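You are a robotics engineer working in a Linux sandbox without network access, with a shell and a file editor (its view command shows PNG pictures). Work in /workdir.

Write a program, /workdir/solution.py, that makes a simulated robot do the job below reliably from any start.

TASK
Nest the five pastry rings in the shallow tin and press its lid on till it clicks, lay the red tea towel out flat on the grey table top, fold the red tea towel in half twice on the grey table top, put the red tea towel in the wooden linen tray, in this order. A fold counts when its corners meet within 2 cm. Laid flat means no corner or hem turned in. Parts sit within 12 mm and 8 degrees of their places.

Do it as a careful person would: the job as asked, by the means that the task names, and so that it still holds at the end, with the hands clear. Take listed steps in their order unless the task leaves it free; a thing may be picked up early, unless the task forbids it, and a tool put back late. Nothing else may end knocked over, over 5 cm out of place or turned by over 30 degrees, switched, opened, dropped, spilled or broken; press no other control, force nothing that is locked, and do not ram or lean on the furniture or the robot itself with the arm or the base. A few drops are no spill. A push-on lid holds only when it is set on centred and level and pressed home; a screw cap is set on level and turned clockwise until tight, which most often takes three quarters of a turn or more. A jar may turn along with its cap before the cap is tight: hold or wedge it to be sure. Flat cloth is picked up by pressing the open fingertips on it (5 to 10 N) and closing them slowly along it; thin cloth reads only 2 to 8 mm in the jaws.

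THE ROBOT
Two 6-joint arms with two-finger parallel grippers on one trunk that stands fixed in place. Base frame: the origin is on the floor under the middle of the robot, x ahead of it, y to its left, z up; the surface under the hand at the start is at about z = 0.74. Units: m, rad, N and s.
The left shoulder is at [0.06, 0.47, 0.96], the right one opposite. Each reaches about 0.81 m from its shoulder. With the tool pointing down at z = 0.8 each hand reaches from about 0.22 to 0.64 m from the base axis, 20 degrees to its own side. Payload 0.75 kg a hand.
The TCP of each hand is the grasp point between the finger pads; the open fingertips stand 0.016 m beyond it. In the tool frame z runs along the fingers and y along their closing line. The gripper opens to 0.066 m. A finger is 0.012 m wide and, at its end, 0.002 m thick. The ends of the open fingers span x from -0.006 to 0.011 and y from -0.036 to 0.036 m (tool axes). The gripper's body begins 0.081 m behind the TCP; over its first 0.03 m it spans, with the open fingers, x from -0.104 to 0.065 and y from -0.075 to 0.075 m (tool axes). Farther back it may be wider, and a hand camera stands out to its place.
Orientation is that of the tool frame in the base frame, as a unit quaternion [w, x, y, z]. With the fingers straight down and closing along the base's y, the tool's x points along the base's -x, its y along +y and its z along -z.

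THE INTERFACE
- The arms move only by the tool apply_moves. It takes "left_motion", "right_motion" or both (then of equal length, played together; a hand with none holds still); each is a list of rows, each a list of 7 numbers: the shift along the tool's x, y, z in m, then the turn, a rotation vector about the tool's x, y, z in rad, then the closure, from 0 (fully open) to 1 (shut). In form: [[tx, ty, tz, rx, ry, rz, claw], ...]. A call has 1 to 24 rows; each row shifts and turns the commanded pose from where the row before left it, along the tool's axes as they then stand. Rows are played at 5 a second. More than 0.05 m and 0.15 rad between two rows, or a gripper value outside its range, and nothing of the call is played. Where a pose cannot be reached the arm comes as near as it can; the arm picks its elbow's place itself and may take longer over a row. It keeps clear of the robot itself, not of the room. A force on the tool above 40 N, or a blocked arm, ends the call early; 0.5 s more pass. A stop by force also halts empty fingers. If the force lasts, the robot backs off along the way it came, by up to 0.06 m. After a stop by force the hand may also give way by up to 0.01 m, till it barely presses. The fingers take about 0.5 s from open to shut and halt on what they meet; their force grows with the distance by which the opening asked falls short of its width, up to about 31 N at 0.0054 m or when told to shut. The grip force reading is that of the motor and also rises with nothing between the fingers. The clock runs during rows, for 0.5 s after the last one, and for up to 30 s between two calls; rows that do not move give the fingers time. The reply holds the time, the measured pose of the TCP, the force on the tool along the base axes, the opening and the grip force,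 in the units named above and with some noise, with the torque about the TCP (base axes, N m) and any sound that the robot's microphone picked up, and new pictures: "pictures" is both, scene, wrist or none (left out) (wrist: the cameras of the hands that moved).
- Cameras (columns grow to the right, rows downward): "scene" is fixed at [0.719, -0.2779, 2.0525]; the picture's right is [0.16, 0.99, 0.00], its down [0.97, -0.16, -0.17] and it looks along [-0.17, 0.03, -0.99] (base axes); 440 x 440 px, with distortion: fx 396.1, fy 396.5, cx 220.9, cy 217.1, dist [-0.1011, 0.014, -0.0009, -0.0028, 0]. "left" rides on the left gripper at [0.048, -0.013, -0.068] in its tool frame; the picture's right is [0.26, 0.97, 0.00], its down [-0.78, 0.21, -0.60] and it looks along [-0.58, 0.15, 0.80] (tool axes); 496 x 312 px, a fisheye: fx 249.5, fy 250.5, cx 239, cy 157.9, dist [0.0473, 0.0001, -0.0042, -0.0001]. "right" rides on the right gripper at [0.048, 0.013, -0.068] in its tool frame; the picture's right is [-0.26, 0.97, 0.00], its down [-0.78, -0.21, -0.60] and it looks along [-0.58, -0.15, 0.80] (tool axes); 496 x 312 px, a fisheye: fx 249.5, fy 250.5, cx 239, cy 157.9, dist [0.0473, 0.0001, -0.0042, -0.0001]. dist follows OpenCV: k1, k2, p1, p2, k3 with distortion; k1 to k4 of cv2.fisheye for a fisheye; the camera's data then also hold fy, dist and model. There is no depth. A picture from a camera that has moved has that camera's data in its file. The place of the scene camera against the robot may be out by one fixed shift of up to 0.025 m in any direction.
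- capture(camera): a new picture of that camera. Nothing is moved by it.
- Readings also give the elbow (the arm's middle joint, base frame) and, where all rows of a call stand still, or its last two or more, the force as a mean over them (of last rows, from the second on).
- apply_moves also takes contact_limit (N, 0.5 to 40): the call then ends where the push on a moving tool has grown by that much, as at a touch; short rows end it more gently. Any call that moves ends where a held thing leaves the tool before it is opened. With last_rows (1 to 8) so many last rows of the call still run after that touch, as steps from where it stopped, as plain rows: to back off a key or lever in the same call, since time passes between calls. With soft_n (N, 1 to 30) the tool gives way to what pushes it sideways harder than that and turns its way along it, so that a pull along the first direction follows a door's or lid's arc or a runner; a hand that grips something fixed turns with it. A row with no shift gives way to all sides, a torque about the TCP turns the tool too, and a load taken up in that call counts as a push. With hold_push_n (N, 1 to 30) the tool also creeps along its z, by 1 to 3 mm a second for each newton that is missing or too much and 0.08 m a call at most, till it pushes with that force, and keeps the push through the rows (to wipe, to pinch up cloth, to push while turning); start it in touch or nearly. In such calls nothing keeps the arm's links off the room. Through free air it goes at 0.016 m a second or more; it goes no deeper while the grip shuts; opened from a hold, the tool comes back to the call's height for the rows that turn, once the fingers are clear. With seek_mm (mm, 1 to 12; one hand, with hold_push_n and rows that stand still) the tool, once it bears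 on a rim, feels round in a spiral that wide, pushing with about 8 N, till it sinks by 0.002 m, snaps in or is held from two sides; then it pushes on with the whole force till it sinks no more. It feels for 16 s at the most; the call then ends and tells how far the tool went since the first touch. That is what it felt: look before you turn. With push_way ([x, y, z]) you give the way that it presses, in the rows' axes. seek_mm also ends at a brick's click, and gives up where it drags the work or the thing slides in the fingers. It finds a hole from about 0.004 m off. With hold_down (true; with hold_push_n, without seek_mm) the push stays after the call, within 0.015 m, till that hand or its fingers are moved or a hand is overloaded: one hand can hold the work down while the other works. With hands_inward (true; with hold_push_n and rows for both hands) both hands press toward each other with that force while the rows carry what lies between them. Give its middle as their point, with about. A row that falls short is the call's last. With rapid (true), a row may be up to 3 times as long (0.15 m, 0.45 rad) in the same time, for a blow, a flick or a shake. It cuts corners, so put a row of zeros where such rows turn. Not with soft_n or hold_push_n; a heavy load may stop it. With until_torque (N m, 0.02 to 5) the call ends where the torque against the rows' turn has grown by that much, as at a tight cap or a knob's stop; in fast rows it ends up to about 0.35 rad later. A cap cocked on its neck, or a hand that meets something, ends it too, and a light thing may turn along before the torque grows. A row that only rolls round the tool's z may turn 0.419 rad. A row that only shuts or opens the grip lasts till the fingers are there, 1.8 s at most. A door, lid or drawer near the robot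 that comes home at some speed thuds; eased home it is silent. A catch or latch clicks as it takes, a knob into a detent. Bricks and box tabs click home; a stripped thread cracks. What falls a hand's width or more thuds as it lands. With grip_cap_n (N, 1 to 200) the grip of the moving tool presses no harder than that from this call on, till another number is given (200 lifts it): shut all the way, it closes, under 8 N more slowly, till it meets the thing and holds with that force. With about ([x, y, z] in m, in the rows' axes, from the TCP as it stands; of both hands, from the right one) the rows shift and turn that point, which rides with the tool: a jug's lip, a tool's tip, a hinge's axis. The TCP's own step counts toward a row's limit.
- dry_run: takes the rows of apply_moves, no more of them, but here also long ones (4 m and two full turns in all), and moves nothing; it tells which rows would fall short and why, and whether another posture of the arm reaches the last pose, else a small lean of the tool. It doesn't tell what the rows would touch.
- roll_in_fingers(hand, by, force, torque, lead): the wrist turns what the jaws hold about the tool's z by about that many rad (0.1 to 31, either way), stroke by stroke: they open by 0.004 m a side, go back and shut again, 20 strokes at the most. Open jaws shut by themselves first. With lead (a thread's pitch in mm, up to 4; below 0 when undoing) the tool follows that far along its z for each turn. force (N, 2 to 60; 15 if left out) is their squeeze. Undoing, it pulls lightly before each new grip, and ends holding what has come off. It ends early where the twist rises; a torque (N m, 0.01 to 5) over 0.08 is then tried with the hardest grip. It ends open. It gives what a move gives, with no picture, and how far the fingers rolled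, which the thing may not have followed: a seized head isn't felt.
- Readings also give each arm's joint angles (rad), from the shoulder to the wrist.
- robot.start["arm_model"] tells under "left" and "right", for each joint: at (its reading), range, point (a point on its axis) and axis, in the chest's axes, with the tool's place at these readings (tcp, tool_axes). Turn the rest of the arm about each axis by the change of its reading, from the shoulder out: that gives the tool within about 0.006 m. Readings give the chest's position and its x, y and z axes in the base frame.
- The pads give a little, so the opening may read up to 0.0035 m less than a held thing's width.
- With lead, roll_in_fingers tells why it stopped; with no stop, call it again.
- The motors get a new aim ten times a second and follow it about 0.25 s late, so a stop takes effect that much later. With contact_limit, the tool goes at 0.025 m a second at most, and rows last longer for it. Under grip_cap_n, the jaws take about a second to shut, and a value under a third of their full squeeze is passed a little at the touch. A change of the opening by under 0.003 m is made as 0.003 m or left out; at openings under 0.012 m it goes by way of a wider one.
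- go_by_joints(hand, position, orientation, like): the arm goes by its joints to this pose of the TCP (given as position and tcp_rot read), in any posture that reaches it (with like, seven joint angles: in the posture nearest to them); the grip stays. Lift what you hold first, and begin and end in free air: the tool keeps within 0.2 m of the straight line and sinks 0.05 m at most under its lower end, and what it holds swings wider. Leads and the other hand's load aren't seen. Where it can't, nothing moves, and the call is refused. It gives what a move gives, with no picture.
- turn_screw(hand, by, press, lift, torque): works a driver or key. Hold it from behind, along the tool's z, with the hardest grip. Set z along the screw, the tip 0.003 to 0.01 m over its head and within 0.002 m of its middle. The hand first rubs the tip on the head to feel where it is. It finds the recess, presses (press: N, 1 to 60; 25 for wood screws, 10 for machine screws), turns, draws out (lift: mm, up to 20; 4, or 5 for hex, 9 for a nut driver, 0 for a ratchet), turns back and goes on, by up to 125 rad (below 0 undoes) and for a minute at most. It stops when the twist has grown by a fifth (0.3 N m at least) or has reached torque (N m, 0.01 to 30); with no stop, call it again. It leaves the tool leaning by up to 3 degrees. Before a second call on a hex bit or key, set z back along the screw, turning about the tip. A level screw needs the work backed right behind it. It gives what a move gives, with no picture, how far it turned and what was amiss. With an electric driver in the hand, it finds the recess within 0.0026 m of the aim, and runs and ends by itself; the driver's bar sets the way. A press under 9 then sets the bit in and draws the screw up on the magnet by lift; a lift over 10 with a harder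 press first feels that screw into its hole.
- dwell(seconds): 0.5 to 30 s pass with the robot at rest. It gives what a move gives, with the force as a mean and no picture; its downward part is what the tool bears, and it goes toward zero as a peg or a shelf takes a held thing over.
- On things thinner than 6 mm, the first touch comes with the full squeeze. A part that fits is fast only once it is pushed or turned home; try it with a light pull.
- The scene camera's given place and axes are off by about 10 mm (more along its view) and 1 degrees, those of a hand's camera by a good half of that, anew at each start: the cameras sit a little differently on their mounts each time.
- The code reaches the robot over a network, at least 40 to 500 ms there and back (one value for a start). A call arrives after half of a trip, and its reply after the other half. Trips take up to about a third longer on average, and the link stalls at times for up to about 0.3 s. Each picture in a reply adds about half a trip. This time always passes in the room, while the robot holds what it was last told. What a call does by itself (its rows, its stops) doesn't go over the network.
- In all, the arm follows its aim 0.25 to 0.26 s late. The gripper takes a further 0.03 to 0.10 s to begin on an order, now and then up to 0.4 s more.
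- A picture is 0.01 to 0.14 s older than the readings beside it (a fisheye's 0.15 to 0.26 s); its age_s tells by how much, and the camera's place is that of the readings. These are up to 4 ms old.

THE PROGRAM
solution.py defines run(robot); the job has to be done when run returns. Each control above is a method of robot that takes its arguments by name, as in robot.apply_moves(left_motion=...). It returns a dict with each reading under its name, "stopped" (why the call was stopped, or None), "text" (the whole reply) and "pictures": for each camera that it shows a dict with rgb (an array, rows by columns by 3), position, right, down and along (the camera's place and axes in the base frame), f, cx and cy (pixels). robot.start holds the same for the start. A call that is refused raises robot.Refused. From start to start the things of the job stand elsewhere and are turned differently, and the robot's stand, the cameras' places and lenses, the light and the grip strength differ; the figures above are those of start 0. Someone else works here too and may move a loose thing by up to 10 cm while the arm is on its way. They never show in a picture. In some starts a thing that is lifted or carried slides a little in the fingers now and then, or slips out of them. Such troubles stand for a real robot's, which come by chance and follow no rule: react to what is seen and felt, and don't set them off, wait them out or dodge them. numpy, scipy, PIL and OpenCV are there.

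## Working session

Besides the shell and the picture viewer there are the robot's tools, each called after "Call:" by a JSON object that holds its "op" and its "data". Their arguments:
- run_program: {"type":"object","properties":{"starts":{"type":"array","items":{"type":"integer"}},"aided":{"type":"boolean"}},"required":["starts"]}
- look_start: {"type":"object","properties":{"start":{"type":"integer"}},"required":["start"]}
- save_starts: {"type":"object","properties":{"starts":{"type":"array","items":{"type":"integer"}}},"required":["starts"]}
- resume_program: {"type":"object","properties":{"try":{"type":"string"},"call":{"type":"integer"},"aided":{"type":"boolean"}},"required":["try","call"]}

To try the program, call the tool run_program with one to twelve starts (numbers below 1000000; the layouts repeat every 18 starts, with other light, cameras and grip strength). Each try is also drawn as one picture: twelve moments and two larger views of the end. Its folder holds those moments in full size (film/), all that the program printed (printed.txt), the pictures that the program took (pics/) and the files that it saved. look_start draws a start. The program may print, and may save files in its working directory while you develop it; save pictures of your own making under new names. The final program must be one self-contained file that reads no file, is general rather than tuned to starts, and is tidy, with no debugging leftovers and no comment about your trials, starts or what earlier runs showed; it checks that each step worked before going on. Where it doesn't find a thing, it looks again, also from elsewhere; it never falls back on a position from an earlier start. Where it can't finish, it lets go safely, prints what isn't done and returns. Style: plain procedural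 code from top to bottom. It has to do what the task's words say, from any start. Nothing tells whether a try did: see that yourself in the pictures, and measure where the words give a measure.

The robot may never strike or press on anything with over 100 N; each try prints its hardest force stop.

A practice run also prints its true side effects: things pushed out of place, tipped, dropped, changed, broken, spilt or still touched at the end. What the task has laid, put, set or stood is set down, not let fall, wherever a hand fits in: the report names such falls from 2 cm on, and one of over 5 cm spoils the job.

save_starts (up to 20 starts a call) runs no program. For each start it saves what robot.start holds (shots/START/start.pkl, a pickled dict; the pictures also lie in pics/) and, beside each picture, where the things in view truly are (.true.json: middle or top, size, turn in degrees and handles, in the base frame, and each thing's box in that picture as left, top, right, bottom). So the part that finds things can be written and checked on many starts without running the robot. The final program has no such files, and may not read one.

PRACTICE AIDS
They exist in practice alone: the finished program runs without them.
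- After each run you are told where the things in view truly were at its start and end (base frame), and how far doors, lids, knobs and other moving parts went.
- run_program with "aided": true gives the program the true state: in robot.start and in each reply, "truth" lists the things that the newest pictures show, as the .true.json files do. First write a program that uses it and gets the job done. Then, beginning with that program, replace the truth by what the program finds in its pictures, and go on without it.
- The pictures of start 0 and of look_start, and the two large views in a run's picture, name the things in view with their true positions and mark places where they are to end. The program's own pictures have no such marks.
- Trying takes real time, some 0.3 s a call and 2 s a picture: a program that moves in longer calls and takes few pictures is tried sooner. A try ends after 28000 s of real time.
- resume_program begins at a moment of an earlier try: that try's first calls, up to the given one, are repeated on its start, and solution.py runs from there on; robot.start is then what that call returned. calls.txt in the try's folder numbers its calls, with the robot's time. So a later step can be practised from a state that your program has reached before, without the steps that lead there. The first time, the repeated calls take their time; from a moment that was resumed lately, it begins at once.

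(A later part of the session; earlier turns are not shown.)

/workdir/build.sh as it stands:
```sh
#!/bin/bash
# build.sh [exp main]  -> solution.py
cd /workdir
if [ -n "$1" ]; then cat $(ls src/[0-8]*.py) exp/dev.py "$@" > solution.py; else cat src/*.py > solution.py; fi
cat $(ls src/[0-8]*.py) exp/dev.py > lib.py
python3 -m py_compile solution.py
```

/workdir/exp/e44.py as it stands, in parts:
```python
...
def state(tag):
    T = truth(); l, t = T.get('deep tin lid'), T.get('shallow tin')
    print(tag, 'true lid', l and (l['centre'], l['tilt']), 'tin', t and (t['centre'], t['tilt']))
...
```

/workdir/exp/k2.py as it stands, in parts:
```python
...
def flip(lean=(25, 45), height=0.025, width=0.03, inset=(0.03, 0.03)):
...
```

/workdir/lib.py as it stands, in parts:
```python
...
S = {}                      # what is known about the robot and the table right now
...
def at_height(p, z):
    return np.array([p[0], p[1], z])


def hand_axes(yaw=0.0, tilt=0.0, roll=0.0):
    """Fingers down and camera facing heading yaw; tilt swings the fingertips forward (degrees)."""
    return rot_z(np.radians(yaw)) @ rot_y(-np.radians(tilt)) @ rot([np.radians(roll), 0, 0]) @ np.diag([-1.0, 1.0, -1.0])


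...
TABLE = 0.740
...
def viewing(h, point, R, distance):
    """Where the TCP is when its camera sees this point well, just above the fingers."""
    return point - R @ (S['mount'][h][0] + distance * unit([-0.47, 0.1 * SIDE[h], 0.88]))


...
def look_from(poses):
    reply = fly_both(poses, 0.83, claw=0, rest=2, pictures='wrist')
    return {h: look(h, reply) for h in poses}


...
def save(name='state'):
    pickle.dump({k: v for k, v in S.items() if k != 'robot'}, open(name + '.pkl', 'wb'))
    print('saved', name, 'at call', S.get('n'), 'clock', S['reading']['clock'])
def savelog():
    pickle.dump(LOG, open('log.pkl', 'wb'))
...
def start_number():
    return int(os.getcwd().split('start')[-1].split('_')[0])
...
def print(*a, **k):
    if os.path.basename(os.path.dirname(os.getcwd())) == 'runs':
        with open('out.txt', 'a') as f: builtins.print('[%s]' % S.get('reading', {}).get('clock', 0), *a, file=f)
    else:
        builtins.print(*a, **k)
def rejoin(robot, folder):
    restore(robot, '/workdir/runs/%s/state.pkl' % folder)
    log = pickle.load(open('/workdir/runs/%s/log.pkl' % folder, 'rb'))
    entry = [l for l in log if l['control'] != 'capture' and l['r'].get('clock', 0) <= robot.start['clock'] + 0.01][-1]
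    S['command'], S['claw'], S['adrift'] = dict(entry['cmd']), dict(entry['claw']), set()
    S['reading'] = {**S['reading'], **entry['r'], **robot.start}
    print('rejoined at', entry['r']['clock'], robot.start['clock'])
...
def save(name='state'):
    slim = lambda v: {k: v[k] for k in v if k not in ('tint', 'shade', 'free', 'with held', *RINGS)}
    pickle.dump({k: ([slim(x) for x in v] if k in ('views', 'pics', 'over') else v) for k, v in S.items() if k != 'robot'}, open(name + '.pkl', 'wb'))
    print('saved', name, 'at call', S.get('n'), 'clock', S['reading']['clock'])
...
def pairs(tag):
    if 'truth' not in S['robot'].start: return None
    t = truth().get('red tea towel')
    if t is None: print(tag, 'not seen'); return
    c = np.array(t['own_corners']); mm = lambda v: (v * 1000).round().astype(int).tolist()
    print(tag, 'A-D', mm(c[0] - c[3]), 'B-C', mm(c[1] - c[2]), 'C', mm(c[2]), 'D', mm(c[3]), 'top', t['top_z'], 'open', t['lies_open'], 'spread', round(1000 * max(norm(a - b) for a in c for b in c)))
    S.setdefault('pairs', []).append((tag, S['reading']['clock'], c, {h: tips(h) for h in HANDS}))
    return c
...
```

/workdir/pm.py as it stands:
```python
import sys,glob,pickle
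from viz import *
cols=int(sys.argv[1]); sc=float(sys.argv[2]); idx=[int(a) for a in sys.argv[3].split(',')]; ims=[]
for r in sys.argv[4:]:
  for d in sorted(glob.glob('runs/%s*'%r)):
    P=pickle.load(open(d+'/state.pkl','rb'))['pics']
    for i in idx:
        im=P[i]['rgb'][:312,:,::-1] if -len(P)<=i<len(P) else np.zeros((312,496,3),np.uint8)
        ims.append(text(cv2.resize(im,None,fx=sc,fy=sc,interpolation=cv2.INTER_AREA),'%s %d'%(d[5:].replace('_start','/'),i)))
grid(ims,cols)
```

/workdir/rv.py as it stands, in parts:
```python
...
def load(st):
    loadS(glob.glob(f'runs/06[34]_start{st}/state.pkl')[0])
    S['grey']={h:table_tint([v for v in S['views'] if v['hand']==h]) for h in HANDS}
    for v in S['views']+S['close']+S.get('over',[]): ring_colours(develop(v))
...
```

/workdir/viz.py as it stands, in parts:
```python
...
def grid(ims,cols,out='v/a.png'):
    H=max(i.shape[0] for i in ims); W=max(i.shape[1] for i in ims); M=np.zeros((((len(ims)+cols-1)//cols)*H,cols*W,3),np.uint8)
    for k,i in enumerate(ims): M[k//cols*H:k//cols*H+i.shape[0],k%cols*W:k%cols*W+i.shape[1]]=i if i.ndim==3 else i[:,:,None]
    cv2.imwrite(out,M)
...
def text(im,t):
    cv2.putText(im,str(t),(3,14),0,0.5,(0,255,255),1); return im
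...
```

View /workdir/v/a.png

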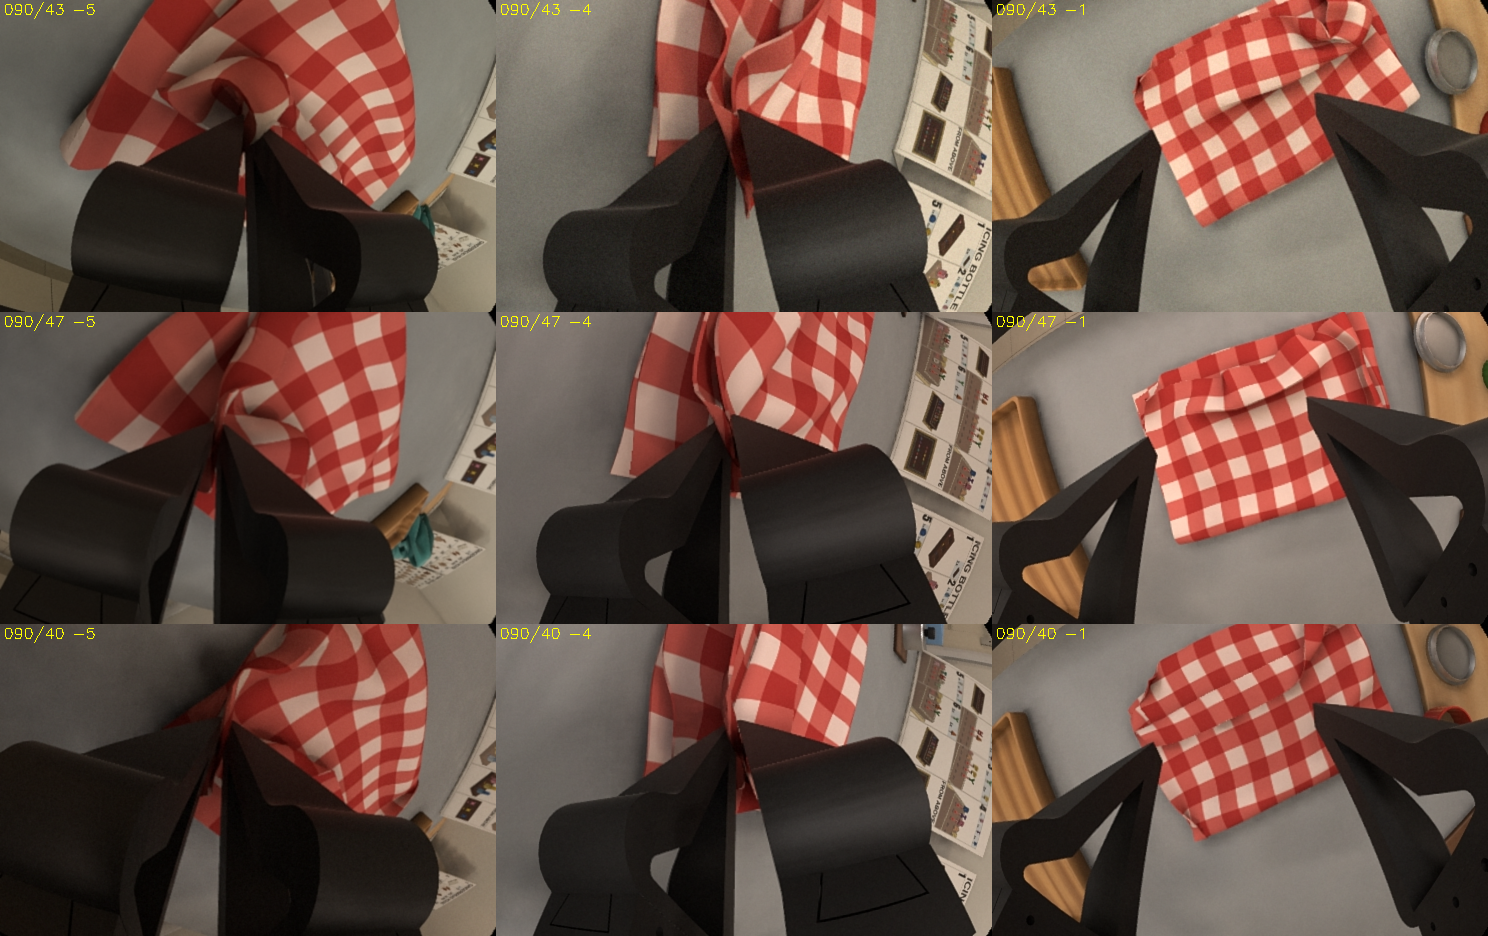

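```bash
cd /workdir; ls exp | tr '\n' ' '; grep -nE " (111\.2|105\.0|109\.1|126\.3|120\.3|125\.7|104\.6|121\.0) s apply" runs/090_start{36,40,43,47}/calls.txt
```

```text
base0.py base1.py cloth0.py cloth1.py cloth2.py cloth3.py cloth4.py cloth5.py cloth6.py cloth7.py dev.py e1.py e10.py e11.py e12.py e13.py e14.py e15.py e16.py e17.py e18.py e19.py e2.py e20.py e21.py e22.py e23.py e24.py e25.py e26.py e27.py e28.py e29.py e3.py e30.py e31.py e32.py e33.py e34.py e35.py e36.py e4.py e40.py e41.py e42.py e43.py e44.py e5.py e50.py e51.py e52.py e53.py e54.py e55.py e56.py e57.py e58.py e59.py e6.py e60.py e61.py e62.py e63.py e64.py e65.py e7.py e8.py e9.py f2.py g2.py h2.py k2.py qf.py view.py runs/090_start36/calls.txt:60:60 104.6 s apply_moves
runs/090_start36/calls.txt:69:69 121.0 s apply_moves
runs/090_start40/calls.txt:54:54 104.6 s apply_moves
runs/090_start40/calls.txt:61:61 111.2 s apply_moves
runs/090_start40/calls.txt:68:68 126.3 s apply_moves
runs/090_start43/calls.txt:58:58 105.0 s apply_moves
runs/090_start43/calls.txt:65:65 120.3 s apply_moves
runs/090_start43/calls.txt:67:67 125.7 s apply_moves
runs/090_start47/calls.txt:59:59 109.1 s apply_moves
runs/090_start47/calls.txt:67:67 125.7 s apply_moves
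```

```bash
cd /workdir && cat exp/e64.py | cut -c1-260; sed -n '/def flip/,/^def run/p' exp/h2.py | cut -c1-260; ls -d runs/088* runs/089*; for d in runs/088* runs/089*; do grep -E "STACK|FOLD2" $d/out.txt | cut -c1-200; done; python3 pm.py 2 1.0 -1 088 089
```

```text
def run(robot):
    rejoin(robot, '075_start47'); S['pics'] = []; S['charts'] = []; S['limit'] = 300
    try:
        c = pairs('start')
        ahead = heading(c[3] - c[2]) - 90
        middle = at_height((c[2] + c[3]) / 2 + 0.12 * level(ahead), CLOTH_TOP)
        turn_towel(middle, np.array([0.43, S['lane'] + 0.04, CLOTH_TOP]), ahead, 0.03)
        c = pairs('turned'); mark('turned')
        grab_near({'left': at_height(c[2], CLOTH_TOP), 'right': at_height(c[2], CLOTH_TOP + 0.008) + [0.0, -0.23, 0]}, {'left': 0.054, 'right': 0.056}, {'left': 0.004, 'right': 0.006})
        draw_in()
        flip(40, 0.025, 0.03)
    except Exception:
        print(traceback.format_exc()[-600:])
    save(); savelog()
def flip(lean, height, width, inset=(0.033, 0.033)):
    y, half = S['f2']
    c = pairs('before flip')
    end = {'left': at_height(c[3], TABLE + height) - [*inset, 0]}
    end['right'] = end['left'] - [0, 2 * half, 0]
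    ways = {}
    for h in HANDS:
        start = tips(h); ways[h] = []
        for t, z in ((0.3, 0.145), (0.55, 0.12), (0.78, 0.08), (0.92, 0.05), (1.0, height)):
            p = at_height(start + t * (end[h] - start), TABLE + z)
            ways[h].append(leaning(p, SIDE[h] * (45 + 60 * t), -135 * SIDE[h] + (0 if h == 'right' else 8), lean * min(1, 1.3 * t)))
        print(h, 'slack', [round(float(slack(h, *pose)), 2) for pose in ways[h]])
    travel(ways, speed=0.12, rest=1)
    stack('over'); snap(*HANDS)
    work_jaws(HANDS, [width] * 4)
    stack('open'); snap(*HANDS)
    out = {'left': level(65), 'right': level(-45)}
    travel({h: [(tool(h)[0] + 0.03 * out[h] + 0.012 * UP, tool(h)[1]), (tool(h)[0] + 0.045 * out[h] + 0.07 * UP, tool(h)[1])] for h in HANDS}, speed=0.08)
    c = stack('fold 2'); scene(); rest_hand('left'); look_over(c[3] + [-0.05, -0.1, 0], 0, 0.28)
def stack(tag):
    c = pairs(tag)
    if c is not None: print('   stack A,B,C,D', ((c - c[3]) * 1000).round().astype(int).tolist())
    return c
runs/088_start47
runs/089_start47
```

View /workdir/v/a.png

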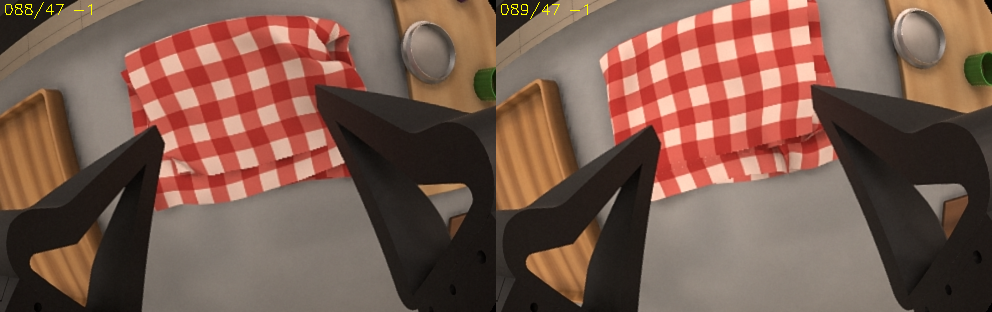

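```bash
cd /workdir && grep -n "def viewing" -A8 src/30_camera.py && cat >> exp/k2.py <<'EOF'
def observe(point, ways=((90, 35), (0, -15)), h='right', distance=0.2):
    for yaw, tilt in ways:
        R = hand_axes(yaw, tilt)
        S['pics'].append(dict(look_from({h: (viewing(h, point, R, distance), R)})[h], clock=S['reading']['clock']))
EOF
cat > exp/e66.py <<'EOF'
def run(robot):
    rejoin(robot, '090_start%d' % start_number()); S['pics'] = []; S['limit'] = 300
    try:
        flip()
        c = pairs('end')
        observe(at_height(c[3], TABLE) + [0.05, 0.0, 0.01], ((90, 50), (130, 45)), distance=0.19)
        observe(at_height(c[3], TABLE) + [0.05, 0.1, 0.01], ((20, 45),), distance=0.25)
    except Exception:
        print(traceback.format_exc()[-600:])
    save(); savelog()
EOF
./build.sh exp/k2.py exp/e66.py
```

```text
(no output)
```

Call:
{"op": "resume_program", "data": {"try": "090_start47", "call": 90, "aided": true}}

```text
start 47: the program ran to its end; ended at 184 s after 14 calls; force stops 0; side effects: none; picture: runs/091_start47/film.png
truly, at the start (base frame, m): shallow tin middle [0.332, 0.1, 0.759], turned 13.0 degrees; purple pastry ring middle [0.261, 0.174, 0.767], turned -63.0 degrees; blue pastry ring middle [0.249, 0.092, 0.767], turned -169.0 degrees; green pastry ring middle [0.375, 0.183, 0.767], turned -49.0 degrees; yellow pastry ring middle [0.377, 0.275, 0.762], turned -71.0 degrees; red pastry ring middle [0.484, 0.217, 0.767], turned 163.0 degrees; deep tin lid middle [0.629, 0.218, 0.771], turned -122.0 degrees; red tea towel middle [0.437, -0.121, 0.757], its own corners [[0.315, -0.047, 0.77], [0.35, -0.241, 0.741], [0.578, -0.209, 0.755], [0.561, -0.054, 0.741]], 25% lying open; grey table top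 top [0.598, -0.123, 0.74], turned -90.0 degrees; linen tray top [0.441, -0.479, 0.746], turned -88.0 degrees; pastry board middle [0.363, 0.165, 0.746], turned -92.0 degrees; wooden linen tray middle [0.441, -0.479, 0.757], turned -88.0 degrees; wooden coaster middle [0.583, 0.167, 0.744], turned -92.0 degrees
truly, at the end (base frame, m): shallow tin middle [0.332, 0.1, 0.759], turned 13.0 degrees; purple pastry ring middle [0.261, 0.174, 0.767], turned -63.0 degrees; blue pastry ring middle [0.249, 0.092, 0.767], turned -169.0 degrees; green pastry ring middle [0.375, 0.183, 0.767], turned -49.0 degrees; yellow pastry ring middle [0.377, 0.275, 0.762], turned -71.0 degrees; red pastry ring middle [0.484, 0.217, 0.767], turned 163.0 degrees; deep tin lid middle [0.629, 0.218, 0.771], turned -122.0 degrees; red tea towel middle [0.392, -0.109, 0.745], its own corners [[0.33, -0.239, 0.743], [0.335, -0.22, 0.757], [0.338, -0.215, 0.764], [0.324, -0.241, 0.741]], 26% lying open; grey table top top [0.598, -0.123, 0.74], turned -90.0 degrees; pastry board middle [0.363, 0.165, 0.746], turned -92.0 degrees; wooden coaster middle [0.583, 0.167, 0.744], turned -92.0 degrees; wooden linen tray middle [0.444, -0.514, 0.757], turned -89.0 degrees; blue washing tub middle [0.651, 0.38, 0.772], turned -91.0 degrees
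```

Call:
{"op": "resume_program", "data": {"try": "090_start43", "call": 88, "aided": true}}

```text
start 43: the program ran to its end; ended at 179 s after 14 calls; force stops 0; side effects: linen tray was pushed out of place; picture: runs/092_start43/film.png
truly, at the start (base frame, m): shallow tin middle [0.401, 0.094, 0.759], turned -3.0 degrees; purple pastry ring middle [0.465, 0.269, 0.767], turned 14.0 degrees; blue pastry ring middle [0.29, 0.167, 0.767], turned -96.0 degrees; green pastry ring middle [0.25, 0.262, 0.767], turned -18.0 degrees; yellow pastry ring middle [0.323, 0.269, 0.767], turned -131.0 degrees; red pastry ring middle [0.487, 0.156, 0.767], turned 73.0 degrees; deep tin lid middle [0.595, 0.187, 0.775], turned 37.0 degrees; red tea towel middle [0.437, -0.121, 0.757], its own corners [[0.315, -0.047, 0.77], [0.35, -0.241, 0.741], [0.578, -0.209, 0.755], [0.561, -0.054, 0.741]], 25% lying open; grey table top top [0.598, -0.123, 0.74], turned -90.0 degrees; linen tray top [0.422, -0.475, 0.746], turned -81.0 degrees; pastry board middle [0.378, 0.187, 0.746], turned -90.0 degrees; wooden linen tray middle [0.422, -0.475, 0.757], turned -81.0 degrees; wooden coaster middle [0.614, 0.172, 0.744], turned -68.0 degrees
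truly, at the end (base frame, m): shallow tin middle [0.401, 0.094, 0.759], turned -3.0 degrees; purple pastry ring middle [0.465, 0.269, 0.767], turned 14.0 degrees; blue pastry ring middle [0.29, 0.167, 0.767], turned -96.0 degrees; green pastry ring middle [0.25, 0.262, 0.767], turned -18.0 degrees; yellow pastry ring middle [0.323, 0.269, 0.767], turned -131.0 degrees; red pastry ring middle [0.487, 0.156, 0.767], turned 73.0 degrees; deep tin lid middle [0.595, 0.187, 0.775], turned 37.0 degrees; red tea towel middle [0.396, -0.103, 0.746], its own corners [[0.356, -0.24, 0.741], [0.355, -0.235, 0.765], [0.357, -0.231, 0.758], [0.349, -0.23, 0.741]], 25% lying open; grey table top top [0.598, -0.123, 0.74], turned -90.0 degrees; linen tray top [0.432, -0.552, 0.746], turned -84.0 degrees; pastry board middle [0.378, 0.187, 0.746], turned -90.0 degrees; wooden coaster middle [0.614, 0.172, 0.744], turned -68.0 degrees; blue washing tub middle [0.632, 0.391, 0.772], turned -90.0 degrees
```

```bash
cd /workdir; ls runs | tail -3; for d in runs/091* runs/092*; do grep -vE "slack|MARK" $d/out.txt | cut -c1-200; done; python3 pm.py 3 1.0 -3,-2,-1 091 092
```

```text
090_start47
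091_start47
092_start43
[163.6] rejoined at 163.6 163.6
[163.6] before flip A-D [7, 3, 2] B-C [-9, -7, 11] C [546, -157, 910] D [332, -238, 741] top 0.936 open 0.37 spread 284
[168.6] over A-D [8, 2, 2] B-C [-2, -11, 10] C [349, -206, 769] D [324, -241, 741] top 0.781 open 0.26 spread 51
[168.6] STACK over A,B,C from D [[8, 2, 2], [23, 24, 38], [25, 35, 28]] tips [36, 34, 24] spread 51
[170.7] open A-D [7, 2, 2] B-C [-2, -9, -4] C [344, -201, 773] D [324, -241, 741] top 0.784 open 0.26 spread 55
[170.7] STACK open A,B,C from D [[7, 2, 2], [18, 31, 28], [20, 40, 32]] tips [35, 34, 24] spread 55
[173.7] FOLD2 A-D [6, 2, 2] B-C [-3, -5, -7] C [338, -215, 764] D [324, -241, 741] top 0.768 open 0.26 spread 37
[173.7] STACK FOLD2 A,B,C from D [[6, 2, 2], [11, 21, 16], [14, 26, 23]] tips [16, -2, 89] spread 37
[183.4] end A-D [6, 2, 2] B-C [-3, -5, -7] C [338, -215, 764] D [324, -241, 741] top 0.768 open 0.26 spread 37
[183.4] Traceback (most recent call last):
  File "solution.py", line 2134, in run
    observe(at_height(c[3], TABLE) + [0.05, 0.0, 0.01], ((90, 50), (130, 45)), distance=0.19)
    ^^^^^^^
NameError: name 'observe' is not defined

[183.4] saved state at call 84 clock 183.4
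[157.3] rejoined at 157.3 157.3
[157.3] before flip A-D [7, -10, -1] B-C [-5, -6, 6] C [562, -166, 884] D [356, -239, 744] top 0.933 open 0.35 spread 260
[162.3] over A-D [7, -10, -1] B-C [3, -8, 4] C [373, -209, 762] D [355, -239, 744] top 0.791 open 0.25 spread 46
[162.3] STACK over A,B,C from D [[7, -10, -1], [21, 22, 22], [18, 30, 18]] tips [28, 30, 21] spread 46
[165.1] open A-D [7, -10, -1] B-C [0, 1, 7] C [371, -225, 774] D [355, -239, 743] top 0.793 open 0.25 spread 47
[165.1] STACK open A,B,C from D [[7, -10, -1], [16, 15, 38], [16, 14, 31]] tips [27, 30, 21] spread 47
[168.6] FOLD2 A-D [7, -10, 0] B-C [-2, -4, 7] C [357, -231, 758] D [349, -230, 741] top 0.783 open 0.25 spread 25
[168.6] STACK FOLD2 A,B,C from D [[7, -10, 0], [6, -5, 24], [8, -1, 17]] tips [17, -9, 92] spread 25
[178.3] end A-D [7, -10, 0] B-C [-2, -4, 7] C [357, -231, 758] D [349, -230, 741] top 0.783 open 0.25 spread 25
[178.3] Traceback (most recent call last):
  File "solution.py", line 2134, in run
    observe(at_height(c[3], TABLE) + [0.05, 0.0, 0.01], ((90, 50), (130, 45)), distance=0.19)
    ^^^^^^^
NameError: name 'observe' is not defined

[178.3] saved state at call 82 clock 178.3
```

View /workdir/v/a.png

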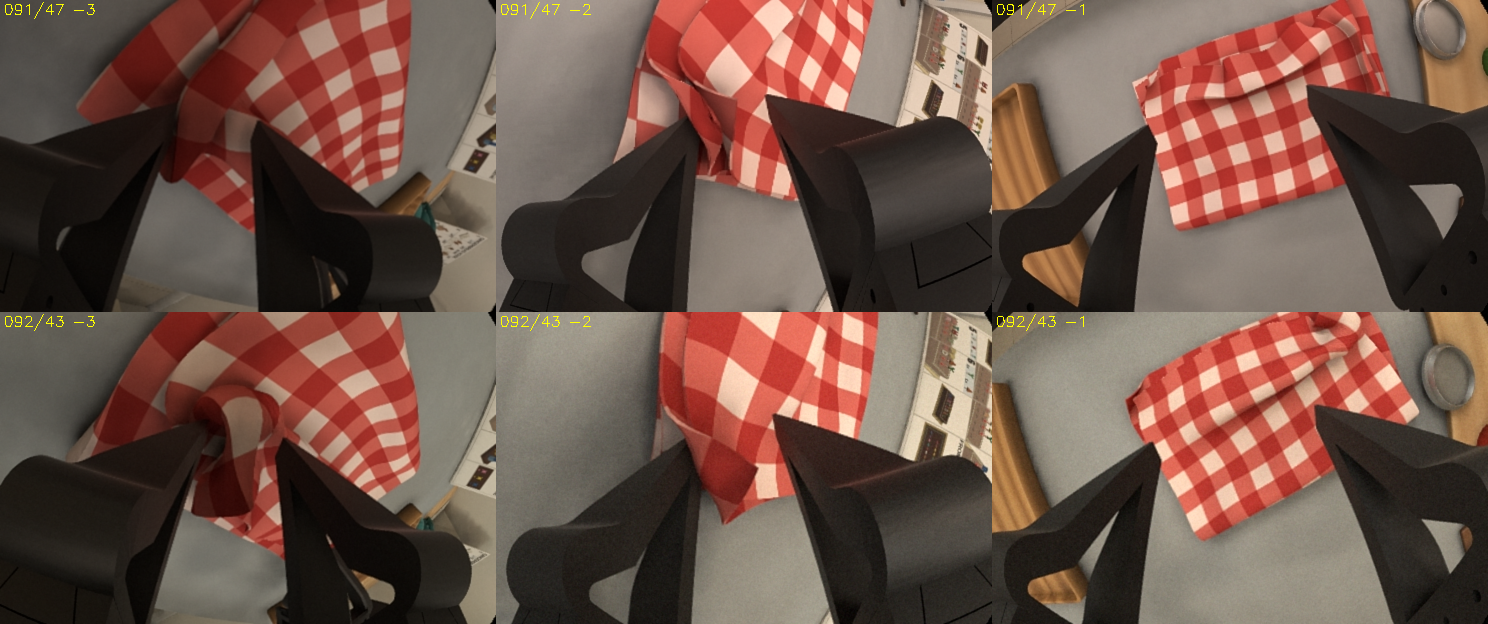

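```bash
cd /workdir && grep -n "def viewing" -A6 src/*.py | cut -c1-200; cat >> exp/k2.py <<'EOF'
def observe(point, ways=((90, 35), (0, -15)), h='right', distance=0.2):
    for yaw, tilt in ways:
        R = hand_axes(yaw, tilt)
        S['pics'].append(dict(look_from({h: (viewing(h, point, R, distance), R)})[h], clock=S['reading']['clock']))
EOF
cat > exp/e66.py <<'EOF'
def run(robot):
    rejoin(robot, {47: '091_start47', 43: '092_start43'}[start_number()]); S['pics'] = []; S['limit'] = 300
    try:
        c = pairs('end')
        observe(at_height(c[3], TABLE) + [0.05, 0.0, 0.01], ((80, 45), (130, 40)), distance=0.19)
        observe(at_height(c[3], TABLE) + [0.05, 0.1, 0.01], ((75, 45),), distance=0.27)
    except Exception:
        print(traceback.format_exc()[-600:])
    save(); savelog()
EOF
./build.sh exp/k2.py exp/e66.py; tail -n 3 runs/091*/calls.txt runs/092*/calls.txt
```

```text
src/60_nest.py:18:def viewing(h, point, R, distance):
src/60_nest.py-19-    """Where the TCP is when its camera sees this point well, just above the fingers."""
src/60_nest.py-20-    return point - R @ (S['mount'][h][0] + distance * unit([-0.47, 0.1 * SIDE[h], 0.88]))
src/60_nest.py-21-
src/60_nest.py-22-
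src/60_nest.py-23-def held_pose(view=None):
src/60_nest.py-24-    p, R = view['tool'] if view else tool(ARM)
==> runs/091_start47/calls.txt <==
102 178.1 s apply_moves
103 183.4 s apply_moves
104 183.6 s capture

==> runs/092_start43/calls.txt <==
100 173.1 s apply_moves
101 178.3 s apply_moves
102 178.6 s capture
```

Call:
{"op": "resume_program", "data": {"try": "091_start47", "call": 103, "aided": true}}

```text
start 47: the program ran to its end; ended at 196 s after 4 calls; force stops 0; side effects: none; picture: runs/093_start47/film.png
truly, at the start (base frame, m): shallow tin middle [0.332, 0.1, 0.759], turned 13.0 degrees; purple pastry ring middle [0.261, 0.174, 0.767], turned -63.0 degrees; blue pastry ring middle [0.249, 0.092, 0.767], turned -169.0 degrees; green pastry ring middle [0.375, 0.183, 0.767], turned -49.0 degrees; yellow pastry ring middle [0.377, 0.275, 0.762], turned -71.0 degrees; red pastry ring middle [0.484, 0.217, 0.767], turned 163.0 degrees; deep tin lid middle [0.629, 0.218, 0.771], turned -122.0 degrees; red tea towel middle [0.437, -0.121, 0.757], its own corners [[0.315, -0.047, 0.77], [0.35, -0.241, 0.741], [0.578, -0.209, 0.755], [0.561, -0.054, 0.741]], 25% lying open; grey table top top [0.598, -0.123, 0.74], turned -90.0 degrees; linen tray top [0.441, -0.479, 0.746], turned -88.0 degrees; pastry board middle [0.363, 0.165, 0.746], turned -92.0 degrees; wooden linen tray middle [0.441, -0.479, 0.757], turned -88.0 degrees; wooden coaster middle [0.583, 0.167, 0.744], turned -92.0 degrees
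truly, at the end (base frame, m): shallow tin middle [0.332, 0.1, 0.759], turned 13.0 degrees; purple pastry ring middle [0.261, 0.174, 0.767], turned -63.0 degrees; blue pastry ring middle [0.249, 0.092, 0.767], turned -169.0 degrees; green pastry ring middle [0.375, 0.183, 0.767], turned -49.0 degrees; yellow pastry ring middle [0.377, 0.275, 0.762], turned -71.0 degrees; red pastry ring middle [0.484, 0.217, 0.767], turned 163.0 degrees; deep tin lid middle [0.629, 0.218, 0.771], turned -122.0 degrees; red tea towel middle [0.392, -0.109, 0.745], its own corners [[0.33, -0.239, 0.743], [0.335, -0.22, 0.757], [0.338, -0.215, 0.764], [0.324, -0.241, 0.741]], 26% lying open; grey table top top [0.598, -0.123, 0.74], turned -90.0 degrees; pastry board middle [0.363, 0.165, 0.746], turned -92.0 degrees; wooden linen tray middle [0.444, -0.514, 0.757], turned -89.0 degrees; wooden coaster middle [0.583, 0.167, 0.744], turned -92.0 degrees; blue washing tub middle [0.651, 0.38, 0.772], turned -91.0 degrees
```

Call:
{"op": "resume_program", "data": {"try": "092_start43", "call": 101, "aided": true}}

```text
start 43: the program ran to its end; ended at 193 s after 5 calls; force stops 0; side effects: linen tray was pushed out of place; picture: runs/094_start43/film.png
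truly, at the start (base frame, m): shallow tin middle [0.401, 0.094, 0.759], turned -3.0 degrees; purple pastry ring middle [0.465, 0.269, 0.767], turned 14.0 degrees; blue pastry ring middle [0.29, 0.167, 0.767], turned -96.0 degrees; green pastry ring middle [0.25, 0.262, 0.767], turned -18.0 degrees; yellow pastry ring middle [0.323, 0.269, 0.767], turned -131.0 degrees; red pastry ring middle [0.487, 0.156, 0.767], turned 73.0 degrees; deep tin lid middle [0.595, 0.187, 0.775], turned 37.0 degrees; red tea towel middle [0.437, -0.121, 0.757], its own corners [[0.315, -0.047, 0.77], [0.35, -0.241, 0.741], [0.578, -0.209, 0.755], [0.561, -0.054, 0.741]], 25% lying open; grey table top top [0.598, -0.123, 0.74], turned -90.0 degrees; linen tray top [0.422, -0.475, 0.746], turned -81.0 degrees; pastry board middle [0.378, 0.187, 0.746], turned -90.0 degrees; wooden linen tray middle [0.422, -0.475, 0.757], turned -81.0 degrees; wooden coaster middle [0.614, 0.172, 0.744], turned -68.0 degrees
truly, at the end (base frame, m): shallow tin middle [0.401, 0.094, 0.759], turned -3.0 degrees; purple pastry ring middle [0.465, 0.269, 0.767], turned 14.0 degrees; blue pastry ring middle [0.29, 0.167, 0.767], turned -96.0 degrees; green pastry ring middle [0.25, 0.262, 0.767], turned -18.0 degrees; yellow pastry ring middle [0.323, 0.269, 0.767], turned -131.0 degrees; red pastry ring middle [0.487, 0.156, 0.767], turned 73.0 degrees; deep tin lid middle [0.595, 0.187, 0.775], turned 37.0 degrees; red tea towel middle [0.396, -0.103, 0.746], its own corners [[0.356, -0.24, 0.741], [0.355, -0.235, 0.765], [0.357, -0.231, 0.758], [0.349, -0.23, 0.741]], 25% lying open; grey table top top [0.598, -0.123, 0.74], turned -90.0 degrees; linen tray top [0.432, -0.552, 0.746], turned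 -84.0 degrees; pastry board middle [0.378, 0.187, 0.746], turned -90.0 degrees; wooden linen tray middle [0.432, -0.552, 0.757], turned -84.0 degrees; wooden coaster middle [0.614, 0.172, 0.744], turned -68.0 degrees; blue washing tub middle [0.632, 0.391, 0.772], turned -90.0 degrees
```

```bash
cd /workdir; for d in runs/093* runs/094*; do grep -vE "slack|MARK" $d/out.txt | cut -c1-200; done; python3 pm.py 3 1.2 -3,-2,-1 093 094
```

```text
[183.4] rejoined at 183.4 183.4
[183.4] end A-D [6, 2, 2] B-C [-3, -5, -7] C [338, -215, 764] D [324, -241, 741] top 0.768 open 0.26 spread 37
[196.3] saved state at call 87 clock 196.3
[178.3] rejoined at 178.3 178.3
[178.3] end A-D [7, -10, 0] B-C [-2, -4, 7] C [357, -231, 758] D [349, -230, 741] top 0.783 open 0.25 spread 25
[192.4] saved state at call 86 clock 192.4
```

View /workdir/v/a.png

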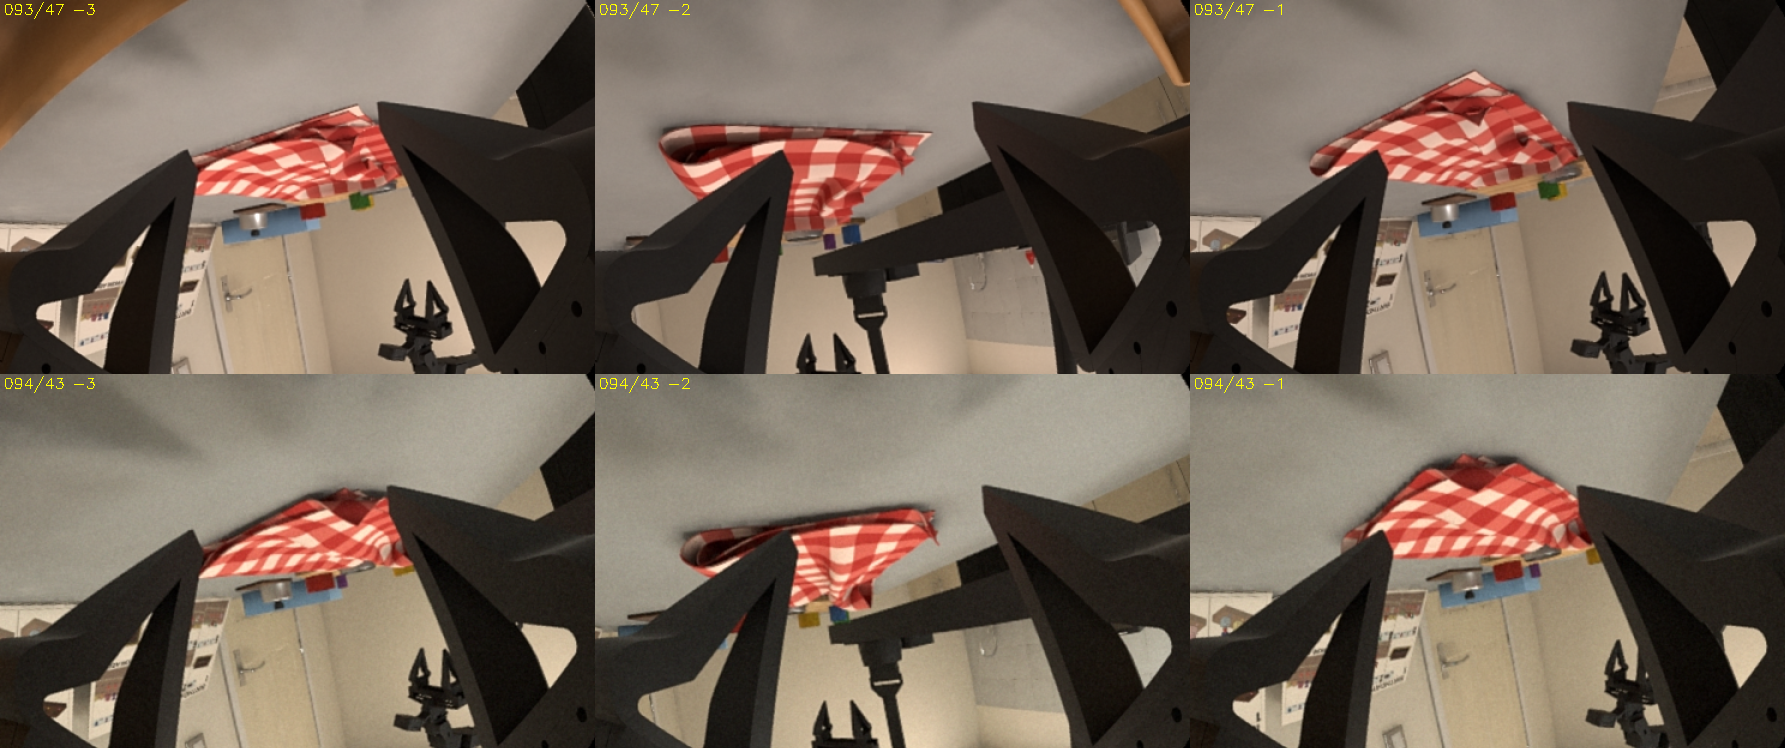

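```bash
cd /workdir && cat > pz.py <<'EOF'
import sys,glob,pickle
from viz import *
# pz.py cols scale x0,y0,x1,y1 idx,idx RUN...   (turned upright)
cols=int(sys.argv[1]); sc=float(sys.argv[2]); x0,y0,x1,y1=[int(a) for a in sys.argv[3].split(',')]; idx=[int(a) for a in sys.argv[4].split(',')]; ims=[]
for r in sys.argv[5:]:
  for d in sorted(glob.glob('runs/%s*'%r)):
    P=pickle.load(open(d+'/state.pkl','rb'))['pics']
    for i in idx:
        im=P[i]['rgb'][:312,:,::-1] if -len(P)<=i<len(P) else np.zeros((312,496,3),np.uint8)
        ims.append(text(cv2.resize(np.ascontiguousarray(im[y0:y1,x0:x1][::-1,::-1]),None,fx=sc,fy=sc,interpolation=cv2.INTER_CUBIC),'%s %d'%(d[5:].replace('_start','/'),i)))
grid(ims,cols)
EOF
python3 pz.py 2 2.6 40,50,350,200 -2,-1 093 094
```

```text
(no output)
```

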